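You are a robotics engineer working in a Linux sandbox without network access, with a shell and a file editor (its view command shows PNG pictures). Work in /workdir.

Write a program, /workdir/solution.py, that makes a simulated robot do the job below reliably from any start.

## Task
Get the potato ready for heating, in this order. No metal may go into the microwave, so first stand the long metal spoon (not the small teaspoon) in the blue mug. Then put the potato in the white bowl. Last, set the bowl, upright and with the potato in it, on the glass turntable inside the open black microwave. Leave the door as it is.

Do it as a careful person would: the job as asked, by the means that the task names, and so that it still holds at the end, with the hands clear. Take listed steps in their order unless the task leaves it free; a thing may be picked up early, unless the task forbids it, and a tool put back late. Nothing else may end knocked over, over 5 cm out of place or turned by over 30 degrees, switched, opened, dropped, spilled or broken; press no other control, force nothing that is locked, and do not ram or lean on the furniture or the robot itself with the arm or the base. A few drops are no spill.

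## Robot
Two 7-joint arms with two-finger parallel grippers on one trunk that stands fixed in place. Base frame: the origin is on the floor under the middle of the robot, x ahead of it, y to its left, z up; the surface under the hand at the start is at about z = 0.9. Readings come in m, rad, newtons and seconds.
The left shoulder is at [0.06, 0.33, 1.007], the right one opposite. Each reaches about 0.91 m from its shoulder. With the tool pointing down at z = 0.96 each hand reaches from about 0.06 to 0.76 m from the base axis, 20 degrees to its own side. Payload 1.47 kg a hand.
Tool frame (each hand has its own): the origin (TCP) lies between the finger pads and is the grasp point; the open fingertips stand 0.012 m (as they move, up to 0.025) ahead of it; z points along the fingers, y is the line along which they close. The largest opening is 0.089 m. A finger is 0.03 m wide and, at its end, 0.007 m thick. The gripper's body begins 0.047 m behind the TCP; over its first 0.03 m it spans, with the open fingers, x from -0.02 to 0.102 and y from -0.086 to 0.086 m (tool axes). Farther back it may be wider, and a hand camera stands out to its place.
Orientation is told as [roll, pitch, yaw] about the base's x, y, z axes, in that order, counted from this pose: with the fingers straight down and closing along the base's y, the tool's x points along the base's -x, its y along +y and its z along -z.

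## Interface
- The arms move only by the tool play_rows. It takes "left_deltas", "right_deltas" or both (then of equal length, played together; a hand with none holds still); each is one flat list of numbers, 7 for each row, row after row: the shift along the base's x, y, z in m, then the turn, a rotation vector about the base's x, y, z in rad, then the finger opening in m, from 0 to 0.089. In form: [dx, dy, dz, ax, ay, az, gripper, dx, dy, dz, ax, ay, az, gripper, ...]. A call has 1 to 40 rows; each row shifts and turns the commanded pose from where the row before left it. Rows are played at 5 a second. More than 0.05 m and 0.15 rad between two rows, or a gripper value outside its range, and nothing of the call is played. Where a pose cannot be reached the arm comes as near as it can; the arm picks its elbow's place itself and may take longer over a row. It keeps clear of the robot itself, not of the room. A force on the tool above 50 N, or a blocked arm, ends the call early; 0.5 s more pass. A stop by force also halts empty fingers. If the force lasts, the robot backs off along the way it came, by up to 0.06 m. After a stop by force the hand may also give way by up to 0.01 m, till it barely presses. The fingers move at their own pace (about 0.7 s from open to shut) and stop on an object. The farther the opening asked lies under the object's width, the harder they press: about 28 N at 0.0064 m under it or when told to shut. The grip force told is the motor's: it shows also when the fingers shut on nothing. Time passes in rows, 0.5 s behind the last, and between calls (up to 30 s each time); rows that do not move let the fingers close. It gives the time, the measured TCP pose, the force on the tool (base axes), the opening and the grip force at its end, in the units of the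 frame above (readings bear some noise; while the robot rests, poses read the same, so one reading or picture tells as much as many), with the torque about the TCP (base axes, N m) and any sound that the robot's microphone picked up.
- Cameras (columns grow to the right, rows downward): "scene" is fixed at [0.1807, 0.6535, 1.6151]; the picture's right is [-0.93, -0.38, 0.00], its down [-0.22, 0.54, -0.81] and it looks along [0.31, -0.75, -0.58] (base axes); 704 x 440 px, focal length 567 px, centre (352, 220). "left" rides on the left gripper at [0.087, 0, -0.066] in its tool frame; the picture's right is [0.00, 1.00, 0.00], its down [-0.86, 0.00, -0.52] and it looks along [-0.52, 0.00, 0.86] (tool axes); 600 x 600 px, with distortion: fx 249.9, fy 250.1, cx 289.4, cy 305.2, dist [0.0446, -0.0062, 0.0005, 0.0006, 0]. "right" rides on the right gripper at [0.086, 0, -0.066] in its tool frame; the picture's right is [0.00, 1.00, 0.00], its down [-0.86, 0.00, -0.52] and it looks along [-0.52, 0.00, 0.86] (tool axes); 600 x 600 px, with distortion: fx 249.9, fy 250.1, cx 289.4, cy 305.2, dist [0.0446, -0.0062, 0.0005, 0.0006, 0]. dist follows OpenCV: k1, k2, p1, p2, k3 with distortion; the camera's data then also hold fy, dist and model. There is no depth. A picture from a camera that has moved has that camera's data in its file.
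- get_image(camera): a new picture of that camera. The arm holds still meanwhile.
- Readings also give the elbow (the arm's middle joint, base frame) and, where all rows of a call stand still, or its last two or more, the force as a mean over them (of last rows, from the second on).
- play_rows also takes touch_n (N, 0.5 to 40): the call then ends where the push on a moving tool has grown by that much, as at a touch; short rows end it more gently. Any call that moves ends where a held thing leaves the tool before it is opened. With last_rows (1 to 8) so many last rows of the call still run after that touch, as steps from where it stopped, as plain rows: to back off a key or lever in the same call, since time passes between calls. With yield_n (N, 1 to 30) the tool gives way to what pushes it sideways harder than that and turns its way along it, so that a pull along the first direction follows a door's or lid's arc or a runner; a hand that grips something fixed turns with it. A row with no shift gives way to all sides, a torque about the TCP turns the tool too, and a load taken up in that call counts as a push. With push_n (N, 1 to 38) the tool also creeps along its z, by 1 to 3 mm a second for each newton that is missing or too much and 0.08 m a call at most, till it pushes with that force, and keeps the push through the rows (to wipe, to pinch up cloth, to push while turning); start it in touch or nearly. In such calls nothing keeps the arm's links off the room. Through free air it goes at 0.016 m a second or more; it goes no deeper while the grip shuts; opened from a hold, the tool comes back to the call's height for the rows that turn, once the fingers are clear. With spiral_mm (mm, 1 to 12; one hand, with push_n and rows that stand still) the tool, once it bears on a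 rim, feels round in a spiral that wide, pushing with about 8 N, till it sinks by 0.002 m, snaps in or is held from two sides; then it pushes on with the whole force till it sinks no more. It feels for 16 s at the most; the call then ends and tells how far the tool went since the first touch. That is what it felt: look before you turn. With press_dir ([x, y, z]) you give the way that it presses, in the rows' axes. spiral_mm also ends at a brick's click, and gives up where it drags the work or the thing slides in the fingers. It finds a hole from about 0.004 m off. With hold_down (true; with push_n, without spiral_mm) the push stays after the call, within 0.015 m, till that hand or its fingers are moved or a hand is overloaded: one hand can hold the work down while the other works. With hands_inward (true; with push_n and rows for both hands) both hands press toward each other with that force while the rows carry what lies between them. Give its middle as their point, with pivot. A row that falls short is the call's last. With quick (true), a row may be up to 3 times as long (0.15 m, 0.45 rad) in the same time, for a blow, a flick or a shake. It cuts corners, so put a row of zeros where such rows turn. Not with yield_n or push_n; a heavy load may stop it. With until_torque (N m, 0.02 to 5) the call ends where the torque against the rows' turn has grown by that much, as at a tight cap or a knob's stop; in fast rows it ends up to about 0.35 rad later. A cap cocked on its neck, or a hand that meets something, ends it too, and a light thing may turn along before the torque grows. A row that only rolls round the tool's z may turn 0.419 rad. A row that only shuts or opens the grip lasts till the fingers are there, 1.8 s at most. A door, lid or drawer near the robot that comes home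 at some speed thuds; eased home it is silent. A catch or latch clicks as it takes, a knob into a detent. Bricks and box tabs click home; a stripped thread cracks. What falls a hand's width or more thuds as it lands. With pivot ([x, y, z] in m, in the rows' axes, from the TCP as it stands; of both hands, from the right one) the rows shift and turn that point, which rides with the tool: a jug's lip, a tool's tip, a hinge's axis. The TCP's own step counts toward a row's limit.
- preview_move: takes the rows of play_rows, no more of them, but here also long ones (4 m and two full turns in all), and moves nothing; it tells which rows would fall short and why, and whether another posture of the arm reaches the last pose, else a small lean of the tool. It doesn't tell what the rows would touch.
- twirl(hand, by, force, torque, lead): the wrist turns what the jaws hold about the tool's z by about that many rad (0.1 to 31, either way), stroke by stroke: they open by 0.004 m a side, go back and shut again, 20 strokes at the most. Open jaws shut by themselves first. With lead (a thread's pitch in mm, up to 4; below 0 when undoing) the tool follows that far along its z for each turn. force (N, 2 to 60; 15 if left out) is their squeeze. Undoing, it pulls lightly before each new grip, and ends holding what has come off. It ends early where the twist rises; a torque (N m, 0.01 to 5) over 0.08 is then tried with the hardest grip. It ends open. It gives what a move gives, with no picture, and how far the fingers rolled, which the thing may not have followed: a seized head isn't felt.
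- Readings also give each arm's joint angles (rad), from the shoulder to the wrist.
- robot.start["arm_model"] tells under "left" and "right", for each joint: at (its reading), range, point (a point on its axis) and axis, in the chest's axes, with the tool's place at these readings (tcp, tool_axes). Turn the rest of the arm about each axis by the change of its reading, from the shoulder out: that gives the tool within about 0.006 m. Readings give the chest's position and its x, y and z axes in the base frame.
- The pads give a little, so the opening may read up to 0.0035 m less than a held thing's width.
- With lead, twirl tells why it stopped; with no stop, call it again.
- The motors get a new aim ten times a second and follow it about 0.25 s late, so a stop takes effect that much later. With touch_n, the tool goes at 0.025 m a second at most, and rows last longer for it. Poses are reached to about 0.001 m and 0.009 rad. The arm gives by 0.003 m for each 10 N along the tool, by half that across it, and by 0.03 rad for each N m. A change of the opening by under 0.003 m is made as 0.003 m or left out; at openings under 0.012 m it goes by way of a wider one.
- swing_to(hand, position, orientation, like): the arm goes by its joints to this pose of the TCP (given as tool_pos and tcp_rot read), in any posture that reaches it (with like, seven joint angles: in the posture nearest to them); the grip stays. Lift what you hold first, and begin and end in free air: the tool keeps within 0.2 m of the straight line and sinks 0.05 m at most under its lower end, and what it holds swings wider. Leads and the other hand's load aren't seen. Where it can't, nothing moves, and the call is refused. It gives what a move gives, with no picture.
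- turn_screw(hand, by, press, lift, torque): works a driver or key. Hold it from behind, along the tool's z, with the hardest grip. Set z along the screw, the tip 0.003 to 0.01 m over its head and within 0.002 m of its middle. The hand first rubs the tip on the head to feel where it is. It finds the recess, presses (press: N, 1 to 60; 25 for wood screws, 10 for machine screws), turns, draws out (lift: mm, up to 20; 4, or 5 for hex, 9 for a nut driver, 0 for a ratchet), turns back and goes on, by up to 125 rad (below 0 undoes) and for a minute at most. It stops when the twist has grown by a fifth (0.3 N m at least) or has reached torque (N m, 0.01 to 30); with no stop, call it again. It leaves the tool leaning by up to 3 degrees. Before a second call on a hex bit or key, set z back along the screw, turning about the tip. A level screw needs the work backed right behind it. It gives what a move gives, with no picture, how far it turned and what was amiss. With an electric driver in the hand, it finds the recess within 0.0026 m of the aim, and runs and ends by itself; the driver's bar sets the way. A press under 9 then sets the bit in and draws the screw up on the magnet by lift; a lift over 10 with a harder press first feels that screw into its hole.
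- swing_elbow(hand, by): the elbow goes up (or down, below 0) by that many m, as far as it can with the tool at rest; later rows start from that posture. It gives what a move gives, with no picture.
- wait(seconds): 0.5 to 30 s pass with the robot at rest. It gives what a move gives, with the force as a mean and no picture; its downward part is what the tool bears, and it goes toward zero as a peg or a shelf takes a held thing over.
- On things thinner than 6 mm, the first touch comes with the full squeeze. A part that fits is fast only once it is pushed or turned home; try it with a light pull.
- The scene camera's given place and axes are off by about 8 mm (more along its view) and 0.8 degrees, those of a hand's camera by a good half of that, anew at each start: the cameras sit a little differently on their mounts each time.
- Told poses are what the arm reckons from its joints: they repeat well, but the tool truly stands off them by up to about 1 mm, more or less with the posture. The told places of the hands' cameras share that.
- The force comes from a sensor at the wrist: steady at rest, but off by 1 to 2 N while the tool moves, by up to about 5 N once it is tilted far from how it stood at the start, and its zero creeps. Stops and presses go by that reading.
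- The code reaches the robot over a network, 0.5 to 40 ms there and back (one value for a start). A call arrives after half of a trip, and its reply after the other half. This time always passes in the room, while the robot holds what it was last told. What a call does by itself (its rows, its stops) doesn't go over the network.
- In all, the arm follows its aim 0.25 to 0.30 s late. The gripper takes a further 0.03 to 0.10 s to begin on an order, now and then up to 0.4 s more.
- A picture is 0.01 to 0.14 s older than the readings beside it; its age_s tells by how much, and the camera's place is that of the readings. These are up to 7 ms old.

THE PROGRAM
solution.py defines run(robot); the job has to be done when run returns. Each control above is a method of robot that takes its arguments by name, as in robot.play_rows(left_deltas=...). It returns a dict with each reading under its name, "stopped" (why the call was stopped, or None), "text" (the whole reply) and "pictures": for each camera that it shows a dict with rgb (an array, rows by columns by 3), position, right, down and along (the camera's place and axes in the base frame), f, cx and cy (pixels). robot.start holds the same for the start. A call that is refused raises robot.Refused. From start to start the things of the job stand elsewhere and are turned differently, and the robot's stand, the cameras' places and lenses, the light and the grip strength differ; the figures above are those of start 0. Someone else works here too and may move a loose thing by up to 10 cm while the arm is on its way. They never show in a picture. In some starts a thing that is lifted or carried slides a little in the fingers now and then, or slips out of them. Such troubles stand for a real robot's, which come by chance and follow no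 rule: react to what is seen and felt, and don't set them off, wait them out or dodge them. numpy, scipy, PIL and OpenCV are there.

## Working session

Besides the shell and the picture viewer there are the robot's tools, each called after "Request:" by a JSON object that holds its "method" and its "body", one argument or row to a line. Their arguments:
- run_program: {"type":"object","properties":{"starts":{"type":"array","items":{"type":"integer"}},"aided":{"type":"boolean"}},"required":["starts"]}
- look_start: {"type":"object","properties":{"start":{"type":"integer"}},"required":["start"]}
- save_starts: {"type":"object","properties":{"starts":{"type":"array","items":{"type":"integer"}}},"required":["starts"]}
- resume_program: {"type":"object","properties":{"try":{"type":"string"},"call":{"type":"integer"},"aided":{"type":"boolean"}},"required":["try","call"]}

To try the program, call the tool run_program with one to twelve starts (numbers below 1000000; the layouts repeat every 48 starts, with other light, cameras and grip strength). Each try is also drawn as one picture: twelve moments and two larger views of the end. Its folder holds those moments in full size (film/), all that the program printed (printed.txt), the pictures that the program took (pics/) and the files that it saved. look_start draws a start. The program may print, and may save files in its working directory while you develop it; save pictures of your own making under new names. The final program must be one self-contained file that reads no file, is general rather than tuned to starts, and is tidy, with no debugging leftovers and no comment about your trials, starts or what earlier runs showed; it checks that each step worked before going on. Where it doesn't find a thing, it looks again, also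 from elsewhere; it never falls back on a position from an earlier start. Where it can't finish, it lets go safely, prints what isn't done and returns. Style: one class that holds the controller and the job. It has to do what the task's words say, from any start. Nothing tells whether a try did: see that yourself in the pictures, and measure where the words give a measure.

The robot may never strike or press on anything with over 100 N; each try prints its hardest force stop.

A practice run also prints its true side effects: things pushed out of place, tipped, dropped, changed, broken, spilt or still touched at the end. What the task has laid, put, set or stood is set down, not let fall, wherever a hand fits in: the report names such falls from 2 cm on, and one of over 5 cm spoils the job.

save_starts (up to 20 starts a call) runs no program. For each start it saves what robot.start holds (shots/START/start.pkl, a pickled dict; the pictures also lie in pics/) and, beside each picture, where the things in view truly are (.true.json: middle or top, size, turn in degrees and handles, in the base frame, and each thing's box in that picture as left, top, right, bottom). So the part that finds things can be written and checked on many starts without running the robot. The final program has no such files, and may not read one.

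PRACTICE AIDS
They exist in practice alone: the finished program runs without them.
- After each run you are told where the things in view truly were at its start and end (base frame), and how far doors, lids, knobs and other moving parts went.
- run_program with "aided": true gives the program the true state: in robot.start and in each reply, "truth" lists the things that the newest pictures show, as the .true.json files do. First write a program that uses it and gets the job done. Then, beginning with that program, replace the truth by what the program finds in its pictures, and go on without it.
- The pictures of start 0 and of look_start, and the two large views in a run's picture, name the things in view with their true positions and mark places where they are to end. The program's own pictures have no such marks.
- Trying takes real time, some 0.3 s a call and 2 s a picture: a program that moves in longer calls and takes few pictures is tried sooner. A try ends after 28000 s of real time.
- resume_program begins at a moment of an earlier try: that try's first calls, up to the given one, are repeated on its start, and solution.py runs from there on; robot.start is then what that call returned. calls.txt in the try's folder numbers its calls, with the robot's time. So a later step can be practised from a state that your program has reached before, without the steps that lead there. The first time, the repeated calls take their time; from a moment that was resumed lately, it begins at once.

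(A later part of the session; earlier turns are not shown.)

```bash
cd /workdir/runs; for n in 0 1 4 9 15 17; do echo == $n; cut -c1-200 016_start$n/printed.txt | sed 's/the force on the tool changed by as much as was asked.*\[\] |/TOUCH/; s/ q=.*//; s/ M=.*//; s/truth //' | tail -n +5 | grep -v "truth.*bowl (" | sed '/plan bowl/,$d' | grep -v "down \[\|spoon in hand"; done
```

```text
== 0
  34.6 plan spoon (0, 0) 0.012 | p=[0.4666, 0.0374, 1.072] F=[-0.4, 0.3, -0.1]
  41.6    liftspoon spoon ([0.478, -0.035, 1.073], -82.0, 33) [1.014, 1.133] in hand [ 0.053 -0.     0.035] 0.0121
  53.7 plan mug (105, 0) 0.025 | p=[0.2656, 0.0498, 1.1766] F=[0.2, 0.5, 0.0]
  53.7    abovemug spoon ([0.267, 0.046, 1.114], -78.0, 86) [1.019, 1.209] in hand [ 0.052 -0.     0.035] 0.0121
  56.3    overmug spoon ([0.245, 0.118, 1.113], -77.0, 86) [1.018, 1.208] in hand [0.053 0.001 0.034] 0.0121
  62.5 STOP stopped in row 8 (right hand): TOUCH p=[0.2371, 0.1577, 1.0502] F=[0.0, 0.1, -0.8]
  62.5    inmug spoon ([0.244, 0.133, 0.993], -75.0, 66) [0.903, 1.083] in hand [ 0.053 -0.     0.034] 0.0121
  67.2    awaymug spoon ([0.243, 0.134, 0.982], -74.0, 55) [0.899, 1.065] in hand [ 0.069 -0.     0.12 ] 0.0396
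  76.6 plan potato (0, 0, 0, 0, -15) 0.03975 | p=[0.3321, -0.0474, 1.0252] F=[0.2, 0.2, -0.1]
  84.9    liftpotato potato ([0.333, -0.047, 1.036], -166.0, 1) [1.009, 1.062] in hand [0.    0.    0.008] 0.0656
  87.1    overbowl potato ([0.479, -0.069, 1.035], 165.0, 2) [1.007, 1.063] in hand [-0.    -0.001  0.008] 0.0656
  91.9 STOP stopped in row 6 (right hand): TOUCH p=[0.4806, -0.07, 0.9464] F=[0.0, 0.2, -1.9]
  96.1    awaypotato potato ([0.48, -0.07, 0.934], 164.0, 0) [0.908, 0.961] in hand [ 0.    -0.     0.109] 0.0792
== 1
  31.0 plan spoon (0, 0) 0.012 | p=[0.5172, 0.0379, 1.0738] F=[-0.3, 0.0, 0.4]
  38.0    liftspoon spoon ([0.528, -0.033, 1.075], -81.0, 33) [1.015, 1.134] in hand [ 0.051 -0.001  0.034] 0.0119
  41.6 plan mug (105, 0) 0.025 | p=[0.3296, -0.0793, 1.1753] F=[1.0, 0.4, -1.3]
  41.6    abovemug spoon ([0.33, -0.082, 1.113], -80.0, 86) [1.018, 1.208] in hand [0.051 0.    0.035] 0.0119
  44.1    overmug spoon ([0.311, -0.01, 1.114], -80.0, 86) [1.019, 1.209] in hand [ 0.052 -0.     0.035] 0.0119
  50.4    inmug spoon ([0.309, 0.0, 0.987], -75.0, 60) [0.901, 1.074] in hand [0.054 0.    0.028] 0.0119
  55.6    awaymug spoon ([0.308, 0.005, 0.984], -75.0, 56) [0.9, 1.067] in hand [ 0.068 -0.001  0.119] 0.04
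  71.9 plan potato (0, 0, 15, 22, -15) 0.025018937372447425 | p=[0.2461, 0.1204, 1.019] F=[-0.7, 0.3, -0.1]
  79.9    liftpotato potato ([0.288, 0.102, 1.036], -83.0, 4) [1.007, 1.065] in hand [0.003 0.001 0.013] 0.0626
  83.8    overbowl spoon ([0.342, -0.03, 0.983], 151.0, 55) [0.9, 1.066] in hand [ 0.203 -0.016  0.008] 0.0626
  83.8    overbowl mug ([0.303, -0.033, 0.947], -139.0, 0) [0.9, 0.995] in hand [ 0.248 -0.038  0.026] 0.0626
  83.8    overbowl potato ([0.532, -0.063, 1.037], -13.0, 4) [1.008, 1.066] in hand [0.003 0.001 0.013] 0.0626
  88.3 STOP stopped in row 6 (right hand): TOUCH p=[0.5303, -0.0702, 0.9597] F=[0.8, 0.9, -1.9]
  92.4    awaypotato potato ([0.528, -0.071, 0.934], -13.0, 1) [0.907, 0.961] in hand [ 0.031 -0.042  0.101] 0.0778
== 4
  33.0 plan spoon (0, 0) 0.012 | p=[0.4678, 0.0371, 1.0724] F=[0.3, 0.8, 0.0]
  40.1    liftspoon spoon ([0.477, -0.034, 1.074], -81.0, 33) [1.015, 1.134] in hand [0.052 0.001 0.035] 0.0122
  43.4 plan mug (105, 45) 0.021 | p=[0.3667, 0.0371, 1.1754] F=[-0.1, -0.5, -1.6]
  43.4    abovemug spoon ([0.371, 0.04, 1.113], 27.0, 91) [1.017, 1.209] in hand [0.052 0.001 0.035] 0.0122
  45.9    overmug spoon ([0.351, 0.112, 1.115], 26.0, 91) [1.019, 1.211] in hand [0.052 0.002 0.034] 0.0122
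  51.9 STOP stopped in row 7 (right hand): TOUCH p=[0.3228, 0.1239, 1.0561] F=[-0.4, -0.4, -0.9]
  51.9    inmug spoon ([0.342, 0.117, 0.998], -20.0, 79) [0.902, 1.094] in hand [ 0.052 -0.     0.032] 0.0122
  56.0    awaymug spoon ([0.339, 0.128, 0.983], -35.0, 55) [0.899, 1.067] in hand [0.07  0.009 0.125] 0.0397
  66.7 plan potato (0, 0, 0, 0, -15) 0.03975 | p=[0.4142, -0.3006, 1.0238] F=[0.1, 0.7, 0.0]
  74.8    liftpotato potato ([0.415, -0.301, 1.036], 135.0, 0) [1.009, 1.062] in hand [-0.    -0.001  0.008] 0.0656
  78.0    overbowl potato ([0.48, -0.069, 1.036], 165.0, 1) [1.01, 1.063] in hand [ 0.    -0.001  0.008] 0.0656
  83.0 STOP stopped in row 6 (right hand): TOUCH p=[0.4796, -0.0699, 0.9413] F=[0.1, -0.8, -0.2]
  87.3    awaypotato potato ([0.48, -0.07, 0.934], 165.0, 0) [0.908, 0.961] in hand [0.    0.    0.109] 0.0797
== 9
  38.3 plan spoon (0, 0) 0.012 | p=[0.5177, 0.0377, 1.0736] F=[0.1, 0.1, 0.1]
  45.3    liftspoon spoon ([0.528, -0.034, 1.075], -81.0, 33) [1.016, 1.133] in hand [0.052 0.    0.033] 0.012
  48.6 plan mug (90, 90) 0.008561183522183323 | p=[0.4377, 0.0285, 1.176] F=[-1.3, 1.4, -1.6]
  48.6    abovemug spoon ([0.443, 0.034, 1.115], 48.0, 96) [1.018, 1.211] in hand [0.052 0.    0.033] 0.012
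  51.2    overmug spoon ([0.442, 0.109, 1.115], 53.0, 96) [1.018, 1.211] in hand [0.052 0.    0.033] 0.012
  56.9 STOP stopped in row 7 (right hand): TOUCH p=[0.4186, 0.1036, 1.0587] F=[-1.4, 1.8, -0.9]
  56.9    inmug spoon ([0.434, 0.11, 0.999], 22.0, 96) [0.902, 1.096] in hand [0.052 0.001 0.033] 0.012
  61.1    awaymug spoon ([0.436, 0.092, 0.982], 57.0, 54) [0.9, 1.065] in hand [0.093 0.007 0.094] 0.0396
  72.0 plan potato (0, 0, 0, 0, -15) 0.03975 | p=[0.3694, -0.2923, 1.0242] F=[0.5, 0.3, -0.2]
  80.3    liftpotato potato ([0.37, -0.293, 1.036], 102.0, 1) [1.009, 1.063] in hand [-0.     0.     0.008] 0.0656
  83.8    overbowl potato ([0.529, -0.07, 1.036], 165.0, 1) [1.01, 1.063] in hand [-0.001  0.001  0.008] 0.0656
  88.8 STOP stopped in row 6 (right hand): TOUCH p=[0.5308, -0.0703, 0.9418] F=[0.2, 0.4, -0.1]
  93.2    awaypotato potato ([0.53, -0.071, 0.934], 165.0, 0) [0.908, 0.961] in hand [0.001 0.    0.109] 0.08
== 15
  41.7 plan spoon (0, 0) 0.012 | p=[0.5163, -0.0124, 1.0738] F=[-0.3, -0.1, 0.1]
  48.9    liftspoon spoon ([0.528, -0.085, 1.074], -82.0, 33) [1.015, 1.134] in hand [0.052 0.001 0.034] 0.0121
  57.6 plan mug (60, 90) 0.012379435799247378 | p=[0.3884, 0.0063, 1.1747] F=[-2.4, -0.6, -2.5]
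  57.6    abovemug spoon ([0.396, 0.01, 1.114], 25.0, 96) [1.018, 1.21] in hand [0.051 0.001 0.034] 0.0121
  60.2    overmug spoon ([0.433, 0.075, 1.114], 23.0, 96) [1.018, 1.21] in hand [0.051 0.001 0.034] 0.0121
  66.0 STOP stopped in row 7 (right hand): TOUCH p=[0.4102, 0.0802, 1.0589] F=[-2.6, -0.5, -1.2]
  66.0    inmug spoon ([0.427, 0.077, 0.999], -11.0, 95) [0.903, 1.096] in hand [ 0.052 -0.     0.034] 0.0121
  70.8    awaymug spoon ([0.42, 0.063, 0.982], 26.0, 55) [0.899, 1.066] in hand [0.09  0.009 0.096] 0.0396
  90.2 plan potato (180, 0, 0, 0, -15) 0.03975 | p=[0.3579, -0.1201, 1.0242] F=[0.1, 0.1, 0.3]
  98.9    liftpotato potato ([0.359, -0.119, 1.036], 76.0, 0) [1.009, 1.062] in hand [0.001 0.    0.008] 0.0656
 102.4    overbowl potato ([0.531, -0.12, 1.035], -14.0, 0) [1.008, 1.061] in hand [0.001 0.    0.008] 0.0656
 107.4 STOP stopped in row 6 (right hand): TOUCH p=[0.5306, -0.1196, 0.9416] F=[0.6, -0.1, 0.6]
 111.8    awaypotato potato ([0.531, -0.12, 0.934], -14.0, 0) [0.908, 0.961] in hand [0.002 0.    0.11 ] 0.0796
== 17
  34.3 plan spoon (0, 0) 0.012 | p=[0.4665, 0.0872, 1.0733] F=[-0.1, 0.0, 0.2]
  41.5    liftspoon spoon ([0.476, 0.028, 1.048], -81.0, 49) [0.97, 1.125] in hand [0.04 0.   0.06] 0.0119
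  51.9 plan mug (105, 0) 0.025 | p=[0.3207, 0.0128, 1.1748] F=[-0.1, -0.4, -0.9]
  51.9    abovemug spoon ([0.315, 0.032, 1.106], 105.0, 98) [1.011, 1.201] in hand [0.043 0.    0.057] 0.0119
  54.4    overmug spoon ([0.303, 0.082, 1.115], -74.0, 78) [1.02, 1.209] in hand [0.043 0.001 0.056] 0.0119
  61.2 STOP stopped in row 8 (right hand): TOUCH p=[0.2916, 0.1249, 1.0503] F=[0.1, -0.9, -0.4]
  61.2    inmug spoon ([0.299, 0.096, 0.986], -74.0, 57) [0.901, 1.07] in hand [0.044 0.001 0.055] 0.0119
  66.3    awaymug spoon ([0.298, 0.098, 0.984], -74.0, 56) [0.9, 1.068] in hand [0.049 0.001 0.145] 0.0401
  76.2 plan potato (0, 0, 0, 0, -15) 0.03975 | p=[0.3113, -0.1496, 1.0236] F=[0.3, -0.4, 0.3]
  85.2    liftpotato potato ([0.311, -0.149, 1.035], 152.0, 1) [1.009, 1.062] in hand [-0.001 -0.001  0.008] 0.0656
  88.1    overbowl potato ([0.48, -0.018, 1.034], 165.0, 4) [1.004, 1.064] in hand [-0.001 -0.001  0.009] 0.0656
  93.0 STOP stopped in row 6 (right hand): TOUCH p=[0.4799, -0.0204, 0.9452] F=[0.2, -0.3, -1.5]
  97.3    awaypotato potato ([0.479, -0.02, 0.934], 164.0, 0) [0.908, 0.961] in hand [-0.001 -0.     0.109] 0.0799
```

```bash
cd /workdir; ls; ls src dev; wc -l src/*.py; cat src/build_aid.sh; cat src/a_head.py
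```

```text
dev
pics
runs
shots
solution.py
src
start0
dev:
allmock.sh
base.py
cam.py
gs.py
gs2.py
gs3.py
kin.py
links.py
meas.py
mock.py
montage.py
ns.py
pk.py
pr.sh
t1.py
t10.py
t2.py
t3.py
t4.py
t5.py
t6.py
t7.py
t8.py
t9.py
truth.py

src:
a_head.py
build_aid.sh
c_motion.py
d_job.py
x_aid.py
x_dev1.py
x_hold.py
x_hold2.py
x_probe.py
x_probe2.py
  196 src/a_head.py
  352 src/c_motion.py
  273 src/d_job.py
   67 src/x_aid.py
  174 src/x_dev1.py
   41 src/x_hold.py
   38 src/x_hold2.py
  191 src/x_probe.py
  198 src/x_probe2.py
 1530 total
cd /workdir/src; cat a_head.py c_motion.py d_job.py x_aid.py > ../solution.py
"""Stand the spoon in the mug, put the potato in the bowl, set the bowl in the microwave.

The right hand does the work; the left hand holds its camera over the counter. Each move is
tried first on a model of the arm and of what the cameras have found.
"""
import itertools
from types import SimpleNamespace as Record

import cv2
import numpy as np
from scipy import ndimage, optimize
from scipy.spatial.transform import Rotation

UP = np.array([0.0, 0.0, 1.0])
HAND_DOWN = np.diag([-1.0, 1.0, -1.0])
WIDE = 0.089
COUNTER = 0.9

# Sizes of the things, in m.
BOWL_RADIUS, BOWL_HEIGHT, BOWL_FLOOR = 0.0745, 0.068, 0.009
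BOWL_WALL = np.array([[0.0, 0.005], [0.028, 0.005], [0.042, 0.015], [0.053, 0.025],
                      [0.061, 0.037], [0.0665, 0.049], [0.0725, 0.066]])  # (radius, height), mid-wall
MUG_RADIUS, MUG_HEIGHT, MUG_FLOOR, MUG_HANDLE = 0.039, 0.095, 0.008, 0.078
POTATO_HALF = np.array([0.0455, 0.033, 0.0265])
SPOON_LENGTH, SPOON_GRIP = 0.189, 0.150  # the grip is counted from the tip of the head

# Ways for the spoon to lean in the mug: to which side of the hand's heading, how far, and the drawback.
MUG_LEANS = [(0, 30, 0), (45, 22, 0.004), (-45, 22, 0.004), (90, 15, 0.007), (-90, 15, 0.007), (0, 6, 0.008), (180, 10, 0.01)]

# The hand at the bowl's rim: the fingers' pitch and outward lean, the TCP out from and above the bowl's foot,
# the opening, and the hand's heading in the microwave, where the low ceiling leaves little choice.
RIM_PITCH, RIM_FLARE, RIM_OUT, RIM_UP, RIM_OPENING, RIM_ENTRY = 60, 28, 0.0645, 0.051, 0.03, 60

# The microwave in its own frame: origin under the turntable's middle, x inward, y to the left.
OVEN_FRONT, OVEN_BACK, OVEN_RIGHT, OVEN_LEFT = -0.148, 0.135, -0.160, 0.142
OVEN_FLOOR, OVEN_CEILING, TURNTABLE = COUNTER + 0.047, COUNTER + 0.243, COUNTER + 0.065
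TURNTABLE_RADIUS = 0.125
DOOR_HINGE, DOOR_LENGTH, DOOR_ANGLE = (-0.1555, 0.176), 0.378, 169.5

# Capsules round the right arm's links, all joints at zero, from the shoulder: joint, ends, radius.
LINKS = [(1, (0, 0.07, 0), (0, 0.07, 0.13), 0.056),
         (1, (0, 0.07, 0.13), (0, -0.005, 0.135), 0.056),
         (2, (0, 0, 0.19), (0.052, 0.025, 0.293), 0.055),
         (3, (0.052, -0.068, 0.293), (-0.025, -0.065, 0.37), 0.052),
         (3, (-0.025, -0.065, 0.37), (-0.025, 0.005, 0.38), 0.052),
         (4, (-0.025, 0, 0.44), (-0.025, -0.06, 0.55), 0.043),
         (4, (-0.025, -0.06, 0.55), (-0.025, -0.06, 0.636), 0.047),
         (5, (-0.025, 0.015, 0.636), (-0.101, 0, 0.636), 0.047),
         (6, (-0.101, 0, 0.65), (-0.101, 0, 0.69), 0.040)]


class Plan(Record):
    """A way to do a step: its kind, its merit, the hand's poses and, if they matter, the postures to end in."""
    ends = None


class Unfinished(Exception):
    """A step cannot be done."""


# ---------------------------------------------------------------- geometry

def norm(v):
    return np.linalg.norm(v, axis=-1)


def unit(v):
    v = np.asarray(v, float)
    return v / norm(v)[..., None]


def turn(axis, degrees):
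    return Rotation.from_rotvec(unit(axis) * np.radians(degrees)).as_matrix()


def level(degrees):
    """The horizontal unit vector with this heading."""
    return np.array([np.cos(np.radians(degrees)), np.sin(np.radians(degrees)), 0.0])


def heading_of(v):
    return float(np.degrees(np.arctan2(v[1], v[0])))


def at_height(point, z):
    return np.array([point[0], point[1], z])


def axes(z, x):
    """The rotation matrix with this z axis and its x axis nearest to x."""
    z = unit(z)
    x = unit(x - z * (z @ x))
    return np.column_stack([x, np.cross(z, x), z])


def hand_axes(heading, tilt=0.0, roll=0.0):
    """Fingers down, tilted toward the heading and rolled to its left; the camera is behind."""
    return turn(UP, heading) @ turn([0, -1, 0], tilt) @ turn([1, 0, 0], roll) @ HAND_DOWN


def turn_between(first, second):
    return Rotation.from_matrix(second @ np.swapaxes(first, -1, -2)).as_rotvec()


def in_steps(poses, shift=0.012, angle=0.08):
    """Poses along the straight legs between the given ones, both ends included."""
    steps = [poses[0]]
    for (p, r), (q, s) in zip(poses, poses[1:]):
        twist = turn_between(r, s)
        count = max(1, int(np.ceil(max(norm(q - p) / shift, norm(twist) / angle))))
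        shares = np.arange(1, count + 1) / count
        turns = Rotation.from_rotvec(np.outer(shares, twist)).as_matrix()
        steps += [(p + share * (q - p), t @ r) for share, t in zip(shares, turns)]
    return steps


def ring(radius, count):
    angles = np.linspace(0, 2 * np.pi, count, endpoint=False)
    return radius * np.column_stack([np.cos(angles), np.sin(angles), np.zeros(count)])


def grid(*ranges):
    return np.array(list(itertools.product(*ranges)), float)


def hand_points(opening):
    """Points on the outside of the hand, in tool axes, at this opening."""
    crank = np.arcsin((opening / 2 - 0.009) / 0.055)
    tip, inner = 0.055 * np.cos(crank) - 0.030, opening / 2
    knuckle = [0.035 + 0.057 * np.sin(crank + 0.42), -0.091 + 0.057 * np.cos(crank + 0.42)]
    finger = np.vstack([
        grid([-0.016, 0, 0.016], [inner, inner + 0.007], tip - np.linspace(0, 0.038, 5)),
        grid([-0.01, 0.01], [inner + 0.014], tip - np.linspace(0.009, 0.04, 4)),
        np.linspace([-0.014, inner + 0.014, tip - 0.04], [-0.008, *knuckle], 5),
        np.linspace([0.014, inner + 0.014, tip - 0.04], [0.008, *knuckle], 5),
        np.linspace([0, *knuckle], [0, 0.05, -0.085], 3)])
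    body = [grid([-0.02, 0, 0.026], np.linspace(-0.044, 0.044, 5), [-0.047])]
    circle = ring(1, 20)
    for share in np.linspace(0.05, 1, 8):
        x, y, _ = (np.sign(circle) * np.abs(circle) ** (0.35 + 0.3 * share)).T
        x = x * np.where(x > 0, min(0.028 + 0.014 * share, 0.037), 0.021 + 0.016 * share)
        body.append(np.column_stack([x, y * (0.051 - 0.006 * share ** 3), 0 * x - 0.047 - 0.093 * share]))
    body += [ring(0.038, 14) - z * UP for z in np.linspace(0.155, 0.215, 5)]
    body.append(grid([-0.048], [-0.016, 0, 0.016], np.linspace(-0.12, -0.08, 5)))
    body.append(grid([-0.01, 0.01], [-0.053], [-0.172, -0.15]))
    camera = grid([-0.0135, 0, 0.0135], [-0.014, 0, 0.014], [-0.024, -0.012, 0]) @ axes(
        [-0.517, 0, 0.856], np.array([1.0, 0, 0])).T + [0.087, 0, -0.066]
    strut = np.linspace([0.037, 0, -0.118], [0.087, 0, -0.085], 5)
    return np.vstack([finger, finger * [1, -1, 1], *body, camera, strut])


def bowl_points():
    """Points on the outside of a bowl that stands at the origin."""
    return np.vstack([ring(0.032, 12)] + [ring(r + 0.002, 24) + (z + 0.002) * UP for r, z in BOWL_WALL[3::3]])


# ---------------------------------------------------------------- solids, as distance functions

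def box(origin, heading, low, high):
    frame, middle, half = turn(UP, heading), np.add(high, low) / 2, np.subtract(high, low) / 2

    def distance(points):
        outside = np.abs((points - origin) @ frame - middle) - half
        return norm(np.maximum(outside, 0)) + np.minimum(outside.max(-1), 0)
    return distance


def cylinder(centre, radius, top):
    def distance(points):
        side, above = norm(points[..., :2] - centre[:2]) - radius, points[..., 2] - top
        return np.hypot(np.maximum(side, 0), np.maximum(above, 0)) + np.minimum(np.maximum(side, above), 0)
    return distance


def capsule(first, second, radius):
    def distance(points):
        share = np.clip((points - first) @ (second - first) / norm(second - first) ** 2, 0, 1)
        return norm(points - first - share[..., None] * (second - first)) - radius
    return distance


def balls(centres, radii):
    def distance(points):
        squares = (points ** 2).sum(-1)[..., None] - 2 * points @ centres.T + (centres ** 2).sum(-1)
        return (np.sqrt(np.maximum(squares, 0)) - radii).min(-1)
    return distance


def bowl_shell(foot):
    pieces = [capsule(a, b, 0.0025) for a, b in zip(BOWL_WALL, BOWL_WALL[1:])]

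    def distance(points):
        section = np.stack([norm(points[..., :2] - foot[:2]), points[..., 2] - foot[2]], -1)
        return np.min([piece(section) for piece in pieces], axis=0)
    return distance
```

```bash
cd /workdir; cat src/c_motion.py
```

```text
# ---------------------------------------------------------------- the controller and the job

class PotatoJob:
    def __init__(self, robot):
        self.robot = robot
        self.state = robot.start
        self.random = np.random.default_rng(0)
        self.arms = {hand: self.arm_at_zero(hand) for hand in ("left", "right")}
        self.opening = {"left": WIDE, "right": WIDE}
        self.mounts = {hand: np.zeros(6) for hand in self.arms}
        self.oven = self.bowl = self.mug = self.potato = self.spoon = self.load = None
        self.first_reach = self.reach_to_the_right()

    # ------------------------------------------------------------ arm model

    def arm_at_zero(self, hand):
        """The arm's joint axes, tool and link spheres with all joints at zero."""
        model = self.robot.start["arm_model"][hand]
        chest = np.array(self.robot.start["chest position"])
        arm = Record(points=np.array(model["point"]) + chest, axes=unit(model["axis"]),
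                     tcp=np.array(model["tcp"]) + chest, limits=np.array(model["range"]),
                     tool=Rotation.from_matrix(np.array(model["tool_axes"]).T).as_matrix())
        zero = self.forward(arm, -np.array([model["at"]]))
        arm.points, arm.axes, arm.tcp, arm.tool = zero.points[0], zero.axes[0], zero.tcp[0], zero.tool[0]
        mirror = np.array([1, -1 if hand == "left" else 1, 1])
        arm.centres = arm.points[0] + mirror * np.vstack([np.linspace(a, b, 4) for _, a, b, _ in LINKS])
        arm.joint_of = np.repeat([link[0] for link in LINKS], 4)
        arm.radii = np.repeat([link[3] for link in LINKS], 4)
        return arm

    @staticmethod
    def forward(arm, postures):
        """Forward kinematics for many postures at once."""
        count = len(postures)
        own = Rotation.from_rotvec((postures[:, :, None] * arm.axes).reshape(-1, 3)).as_matrix()
        own = own.reshape(count, 7, 3, 3)
        turns, shifts = np.empty((count, 7, 3, 3)), np.empty((count, 7, 3))
        total, shift = np.eye(3), np.zeros(3)
        for joint, point in enumerate(arm.points):
            shift = shift + total @ point
            total = total @ own[:, joint]
            shift = shift - total @ point
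            turns[:, joint], shifts[:, joint] = total, shift
        return Record(turns=turns, shifts=shifts, tcp=total @ arm.tcp + shift, tool=total @ arm.tool,
                      points=np.einsum("njab,jb->nja", turns, arm.points) + shifts,
                      axes=np.einsum("njab,jb->nja", turns, arm.axes))

    @staticmethod
    def jacobian(chain):
        levers = np.cross(chain.axes, chain.tcp[:, None] - chain.points)
        return np.concatenate([levers, 0.3 * chain.axes], axis=2).transpose(0, 2, 1)

    def solve(self, hand, postures, pose, rounds):
        """Bring each posture to the pose by least joint motion, as the arm does; tell which got there."""
        arm = self.arms[hand]
        for left in range(rounds, -1, -1):
            chain = self.forward(arm, postures)
            error = np.hstack([pose[0] - chain.tcp, 0.3 * turn_between(chain.tool, pose[1])])
            if not left or norm(error).max() < 2e-4:
                break
            jacobian = self.jacobian(chain)
            across = jacobian.transpose(0, 2, 1)
            step = (across @ np.linalg.solve(jacobian @ across + 1e-4 * np.eye(6), error[..., None]))[..., 0]
            step *= np.minimum(1, 0.35 / (np.abs(step).max(1, keepdims=True) + 1e-9))
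            postures = np.clip(postures + step, *arm.limits.T)
        return postures, norm(error) < 0.001

    def postures_for(self, hand, pose):
        seeds = grid([-1.4, -0.7, 0, 0.7, 1.4], [0.2], [-1.2, -0.4, 0.4, 1.2], [1.7], [0], [1.4], [-2, 0, 2])
        postures, reached = self.solve(hand, np.vstack([self.joints(hand), seeds]), pose, 40)
        return postures[reached]

    def link_centres(self, hand, chain):
        arm = self.arms[hand]
        turns, shifts = chain.turns[:, arm.joint_of], chain.shifts[:, arm.joint_of]
        return np.einsum("nkab,kb->nka", turns, arm.centres) + shifts

    def reach_to_the_right(self):
        arm = self.arms["right"]
        centres = self.link_centres("right", self.forward(arm, self.joints("right")[None]))[0]
        return (centres[:, 1] - arm.radii).min()

    # ------------------------------------------------------------ room model

    def in_oven(self, x, y, z=0.0):
        return at_height(self.oven.centre, z) + turn(UP, self.oven.heading) @ [x, y, 0]

    def solids(self, hand, ignore=()):
        """What the arm has to keep clear of, but for the things named in ignore."""
        origin = np.zeros(3)
        other = "left" if hand == "right" else "right"
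        chain = self.forward(self.arms[other], self.joints(other)[None])
        spots = np.array([[0, -0.05, -0.015], [0, 0.05, -0.015], [0, -0.045, -0.07], [0, 0.045, -0.07],
                          [0.075, 0, -0.08], [0, 0, -0.12]]) @ chain.tool[0].T + chain.tcp[0]
        found = {"post": cylinder(np.array([-0.1, 0.0]), 0.09, 2.0),
                 "other arm": balls(np.vstack([self.link_centres(other, chain)[0], spots]),
                                    np.append(self.arms[other].radii, [0.05] * len(spots)) + 0.015)}
        if self.oven is None:
            found["unseen"] = box(origin, 0, (0.3, -2, 0), (2, 2, COUNTER + 0.255))
            found["unseen far"] = box(origin, 0, (0.62, -2, 0), (2, 2, 3))
            found["wall"] = lambda points: points[..., 1] - min(self.first_reach - 0.008, -0.48)
        else:
            found.update(self.oven_solids())
        if self.bowl is not None:
            found["bowl"] = bowl_shell(self.bowl)
        if self.mug is not None:
            found["mug"] = cylinder(self.mug.centre, MUG_RADIUS, COUNTER + MUG_HEIGHT)
            if self.mug.handle is None:
                found["mug handle"] = cylinder(self.mug.centre, MUG_HANDLE, COUNTER + 0.085)
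            else:
                found["mug handle"] = box(self.mug.centre, self.mug.handle, (0, -0.01, 0), (MUG_HANDLE, 0.01, 0.085))
        if self.potato is not None:
            half = level(self.potato.heading) * (POTATO_HALF[0] - 0.029)
            found["potato"] = capsule(self.potato.centre - half, self.potato.centre + half, 0.031)
        if self.spoon is not None:
            found["spoon"] = capsule(self.spoon.tip, self.spoon.end, self.spoon.doubt + 0.008)
        return {name: solid for name, solid in found.items() if name not in ignore}

    def oven_solids(self):
        """The microwave with its door, the counter, and the side wall that its back corner stands at."""
        place = (at_height(self.oven.centre, 0), self.oven.heading)
        top = COUNTER + 0.275
        corner = self.in_oven(0.14, -0.285)
        hinge = (self.in_oven(*DOOR_HINGE), self.oven.heading + DOOR_ANGLE)
        return {"counter": box(np.zeros(3), 0, (0.17, -2, 0), (2, 2, COUNTER)),
                "wall": lambda points: points[..., 1] - corner[1],
                "oven floor": box(*place, (OVEN_FRONT, -0.3, 0), (0.2, 0.18, OVEN_FLOOR)),
                "oven roof": box(*place, (OVEN_FRONT, -0.3, OVEN_CEILING), (0.2, 0.18, top + 0.1)),
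                "oven left": box(*place, (OVEN_FRONT, OVEN_LEFT, 0), (0.2, 0.18, top)),
                "oven right": box(*place, (OVEN_FRONT, -0.3, 0), (0.2, OVEN_RIGHT, top)),
                "oven back": box(*place, (OVEN_BACK, -0.3, 0), (0.2, 0.18, top)),
                "panel": box(*place, (OVEN_FRONT - 0.035, -0.3, 0), (0, -0.185, top)),
                "corner": box(at_height(corner, 0), 0, (-0.41, 0, 0), (0, 0.095, COUNTER + 0.17)),
                "turntable": cylinder(self.oven.centre, TURNTABLE_RADIUS, TURNTABLE + 0.007),
                "door": box(*hinge, (0, -0.025, 0), (DOOR_LENGTH, 0.017, top)),
                "latch": box(*hinge, (DOOR_LENGTH - 0.035, 0, COUNTER + 0.05), (DOOR_LENGTH, 0.032, top - 0.04))}

    @staticmethod
    def gaps(solids, points, radii=0.0):
        """For each set of points (second-last axis), the least distance to any of the solids."""
        low, high = points.min(-2), points.max(-2)
        middle, spread = (low + high) / 2, norm(high - low) / 2 + np.max(radii)
        least = np.full(len(points), 0.05)
        for solid in solids.values():
            near = solid(middle) - spread < least
            if near.any():
                least[near] = np.minimum(least[near], (solid(points[near]) - radii).min(-1))
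        return least

    def outline(self, hand="right"):
        """Points on the hand and on what it holds, in tool axes."""
        points = hand_points(self.state[hand + "_opening"])
        return points if hand == "left" or self.load is None else np.vstack([points, self.load])

    def tool_gap(self, points, poses, ignore=(), hand="right"):
        """The least room that these points, given in tool axes, have on the way through the poses."""
        steps = in_steps(poses)
        places, turns = np.array([p for p, _ in steps]), np.array([r for _, r in steps])
        return self.gaps(self.solids(hand, ignore), points @ turns.transpose(0, 2, 1) + places[:, None]).min()

    def arm_gaps(self, hand, postures, solids, with_hand=False):
        """For each posture the least room of the links, against the solids, the arm itself and its stops."""
        arm = self.arms[hand]
        chain = self.forward(arm, postures)
        centres = self.link_centres(hand, chain)
        least = self.gaps(solids, centres, arm.radii)
        points = self.outline(hand) @ chain.tool.transpose(0, 2, 1) + chain.tcp[:, None]
        if with_hand:
            least = np.minimum(least, self.gaps(solids, points))
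        inner, outer = arm.joint_of <= 2, np.flatnonzero(arm.joint_of >= 4)[4:]
        wrist = norm(centres[:, outer, None] - centres[:, None, inner]) - arm.radii[outer, None] - arm.radii[inner]
        lens = chain.tool @ [0.09, 0, -0.08] + chain.tcp
        own = norm(centres[:, arm.joint_of <= 4] - lens[:, None]) - arm.radii[arm.joint_of <= 4] - 0.025
        base = cylinder(arm.points[0], 0.065, arm.points[0][2] + 0.05)
        stops = np.minimum(postures - arm.limits[:, 0], arm.limits[:, 1] - postures).min(1)
        stretch = postures[:, 3] - 0.45
        return np.min([least, 0.07 * stops, 0.07 * stretch, wrist.min((1, 2)), own.min(1), base(points[:, ::6]).min(1),
                       (base(centres[:, outer]) - arm.radii[outer]).min(1)], axis=0)

    def path_gaps(self, hand, postures, poses, ends=None):
        """For each starting posture, the links' least room on the way through the poses.

        It is -1 if the arm falls short, or arrives in none of the postures given as ends.
        """
        solids = self.solids(hand)
        least, alive = np.full(len(postures), 0.05), np.arange(len(postures))
        for pose in in_steps(poses, 0.025, 0.12):
            following, reached = self.solve(hand, postures, pose, 4)
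            reached &= np.abs(following - postures).max(1) < 0.4
            room = np.where(reached, self.arm_gaps(hand, following, solids), -1)
            least[alive] = np.minimum(least[alive], room)
            postures, alive = following[room > 0], alive[room > 0]
            if not len(alive):
                return least
        if ends is not None:
            least[alive[~(norm(postures[:, None] - ends) < 0.2).any(1)]] = -1
        return least

    def best_posture(self, hand, poses, ends=None):
        """The posture at the first pose from which the arm follows the others best, with its merit; or None."""
        postures = self.postures_for(hand, poses[0])
        room = self.path_gaps(hand, postures, poses, ends) if len(postures) else np.zeros(0)
        postures, room = postures[room > 0.01], room[room > 0.01]
        if not len(postures):
            return None
        merit = np.minimum(room, 0.025) - 0.001 * norm(postures - self.joints(hand)) - 0.002 * norm(postures[:, [0, 1, 2, 4]])
        return Record(joints=postures[np.argmax(merit)], merit=merit.max())

    def elbow_walks(self, hand, start, room):
        """Each row of postures that leads on from this one with the tool at rest and the links clear."""
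        arm, solids = self.arms[hand], self.solids(hand)
        chain = self.forward(arm, start[None])
        walks = [[start]]
        for sign in (1, -1):
            walk, way = [start], None
            for _ in range(36):
                idle = np.linalg.svd(self.jacobian(self.forward(arm, walk[-1][None]))[0])[2][-1]
                way = idle * (sign if way is None else np.sign(idle @ way))
                following, reached = self.solve(hand, (walk[-1] + 0.15 * way)[None], (chain.tcp[0], chain.tool[0]), 4)
                if not reached[0] or self.arm_gaps(hand, following, solids)[0] < room:
                    break
                walk = walk + [following[0]]
                walks.append(walk)
        return walks

    def postures_before(self, poses):
        """The right arm's postures at the first pose from which a turn of the elbow lets it follow the others."""
        postures, found = self.postures_for("right", poses[0]), np.zeros((0, 7))
        for posture in postures[self.path_gaps("right", postures, poses) > 0.01] if len(postures) else ():
            if not (norm(found - posture) < 0.2).any():
                found = np.vstack([found] + [walk[-1] for walk in self.elbow_walks("right", posture, 0.012)])
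        return found

    # ------------------------------------------------------------ moving

    def joints(self, hand):
        return np.array(self.state[hand + "_joint angles"])

    def pose(self, hand="right"):
        turned = Rotation.from_euler("xyz", self.state[hand + "_tcp_rot"]).as_matrix()
        return np.array(self.state[hand + "_tool_pos"]), turned @ HAND_DOWN

    def joint_route(self, hand, goal):
        """Postures that lead to the goal through free air, or None."""
        solids, start = self.solids(hand), self.joints(hand)
        arm = self.arms[hand]
        needed = min(0.015, self.arm_gaps(hand, np.array([start, goal]), solids, True).min() - 0.002)

        def free(first, second):
            line = np.linspace(first, second, int(np.abs(second - first).max() / 0.04) + 2)
            return all(self.arm_gaps(hand, part, solids, True).min() > needed for part in (line[::6], line))

        def raised(posture, by):
            chain = self.forward(arm, posture[None])
            return self.solve(hand, posture[None], (chain.tcp[0] + by * UP, chain.tool[0]), 12)[0][0]

        if free(start, goal):
            return [goal]
        ends = [(start, goal)] + [(raised(start, by), raised(goal, by)) for by in (0.06, 0.12, 0.2)]
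        ends = [(a, b) for a, b in ends if free(start, a) and free(b, goal)]
        for spread in np.linspace(0, 0.8, 40):
            for first, last in ends:
                middle = np.clip((first + last) / 2 + self.random.normal(0, spread, 7), *(0.95 * arm.limits.T))
                if free(first, middle) and free(middle, last):
                    return [first, middle, last, goal]
        return None

    def travel(self, hand, route):
        """Go through these postures, the tool by rows and the elbow by swings with the tool at rest."""
        route = [self.joints(hand)] + list(route)
        line = np.vstack([np.linspace(a, b, int(np.abs(b - a).max() / 0.1) + 2)[1:] for a, b in zip(route, route[1:])])
        chain = self.forward(self.arms[hand], line)
        posture, poses = route[0], []
        for index, goal in enumerate(line):
            poses.append((chain.tcp[index], chain.tool[index]))
            posture = self.solve(hand, posture[None], poses[-1], 4)[0][0]
            if self.astray(hand, posture, goal) > 1 or index == len(line) - 1:
                if not self.follow(poses, 0.24, hand):
                    return False
                if self.astray(hand, self.joints(hand), goal) > 0.5:
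                    self.set_elbow(hand, goal)
                posture, poses = self.joints(hand), []
                if self.astray(hand, posture, goal) > 1.5:
                    return False
        return True

    def astray(self, hand, posture, goal):
        """How far two postures differ; 1 is as much as a planned way has room for."""
        centres = self.link_centres(hand, self.forward(self.arms[hand], np.array([posture, goal])))
        return max(norm(centres[0] - centres[1]).max() / 0.018, np.abs(posture - goal).max() / 0.4)

    def set_elbow(self, hand, posture):
        try:
            self.take(self.robot.swing_to(hand=hand, position=self.state[hand + "_tool_pos"],
                                          orientation=self.state[hand + "_tcp_rot"], like=posture.tolist()))
        except self.robot.Refused:
            pass

    def go_to(self, poses, hand="right", ends=None):
        """Bring the hand through free air to the first pose, in a posture that can follow the others."""
        for _ in range(3):
            here, outline = self.pose(hand), self.outline(hand)
            needed = min(0.015, *(self.tool_gap(outline, [end], hand=hand) - 0.002 for end in (here, poses[0])))
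            if self.tool_gap(outline, [here, poses[0]], hand=hand) > needed and self.room_for(poses, hand, ends) > 0.012:
                return self.follow(poses[:1], 0.12, hand)
            goal = self.best_posture(hand, poses, ends)
            route = None if goal is None else self.joint_route(hand, goal.joints)
            if route is None:
                return False
            if self.travel(hand, route) and self.room_for(poses, hand, ends) > 0.005:
                return True
            if self.state["stopped"]:
                return False
        return False

    def free_the_elbow(self, poses):
        """Turn the right elbow, with the tool at rest, to where the arm follows the poses best; tell if it can."""
        walks = self.elbow_walks("right", self.joints("right"), 0.008)
        room = self.path_gaps("right", np.array([walk[-1] for walk in walks]), [self.pose()] + list(poses))
        best = np.argmax(np.minimum(room, 0.015) - 0.0002 * np.array([len(walk) for walk in walks]))
        for posture in walks[best][:0:-3][::-1]:
            self.set_elbow("right", posture)
        return self.room_for(poses) > 0.004

    def room_for(self, poses, hand="right", ends=None):
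        return self.path_gaps(hand, self.joints(hand)[None], [self.pose(hand)] + list(poses), ends)[0]

    def take(self, reply):
        self.state = reply

    def play(self, hand, rows, **options):
        self.take(self.robot.play_rows(**{hand + "_deltas": np.ravel(rows).tolist()}, **options))
        return not self.state["stopped"]

    def follow(self, poses, speed=0.12, hand="right", **options):
        """Move the hand along straight legs through the poses; tell whether nothing stopped it."""
        steps = in_steps([self.pose(hand)] + list(poses), speed / 5, min(0.14, 1.2 * speed))
        rows = [[*(q - p), *turn_between(r, s), self.opening[hand]] for (p, r), (q, s) in zip(steps, steps[1:])]
        return all(self.play(hand, rows[first:first + 40], **options) for first in range(0, len(rows), 40))

    def set_fingers(self, opening, rows=1):
        """Bring the right fingers to this opening, over so many rows; give the opening that they reach."""
        values = np.linspace(min(self.state["right_opening"], WIDE), opening, rows + 1)[1:]
        self.opening["right"] = opening
        self.play("right", [[0] * 6 + [max(0.0, value)] for value in [*values, opening, opening]])
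        return self.state["right_opening"]

    def weight(self):
        """The downward force on the right hand, at rest."""
        self.take(self.robot.wait(seconds=0.6))
        return -self.state["right_force"][2]
```

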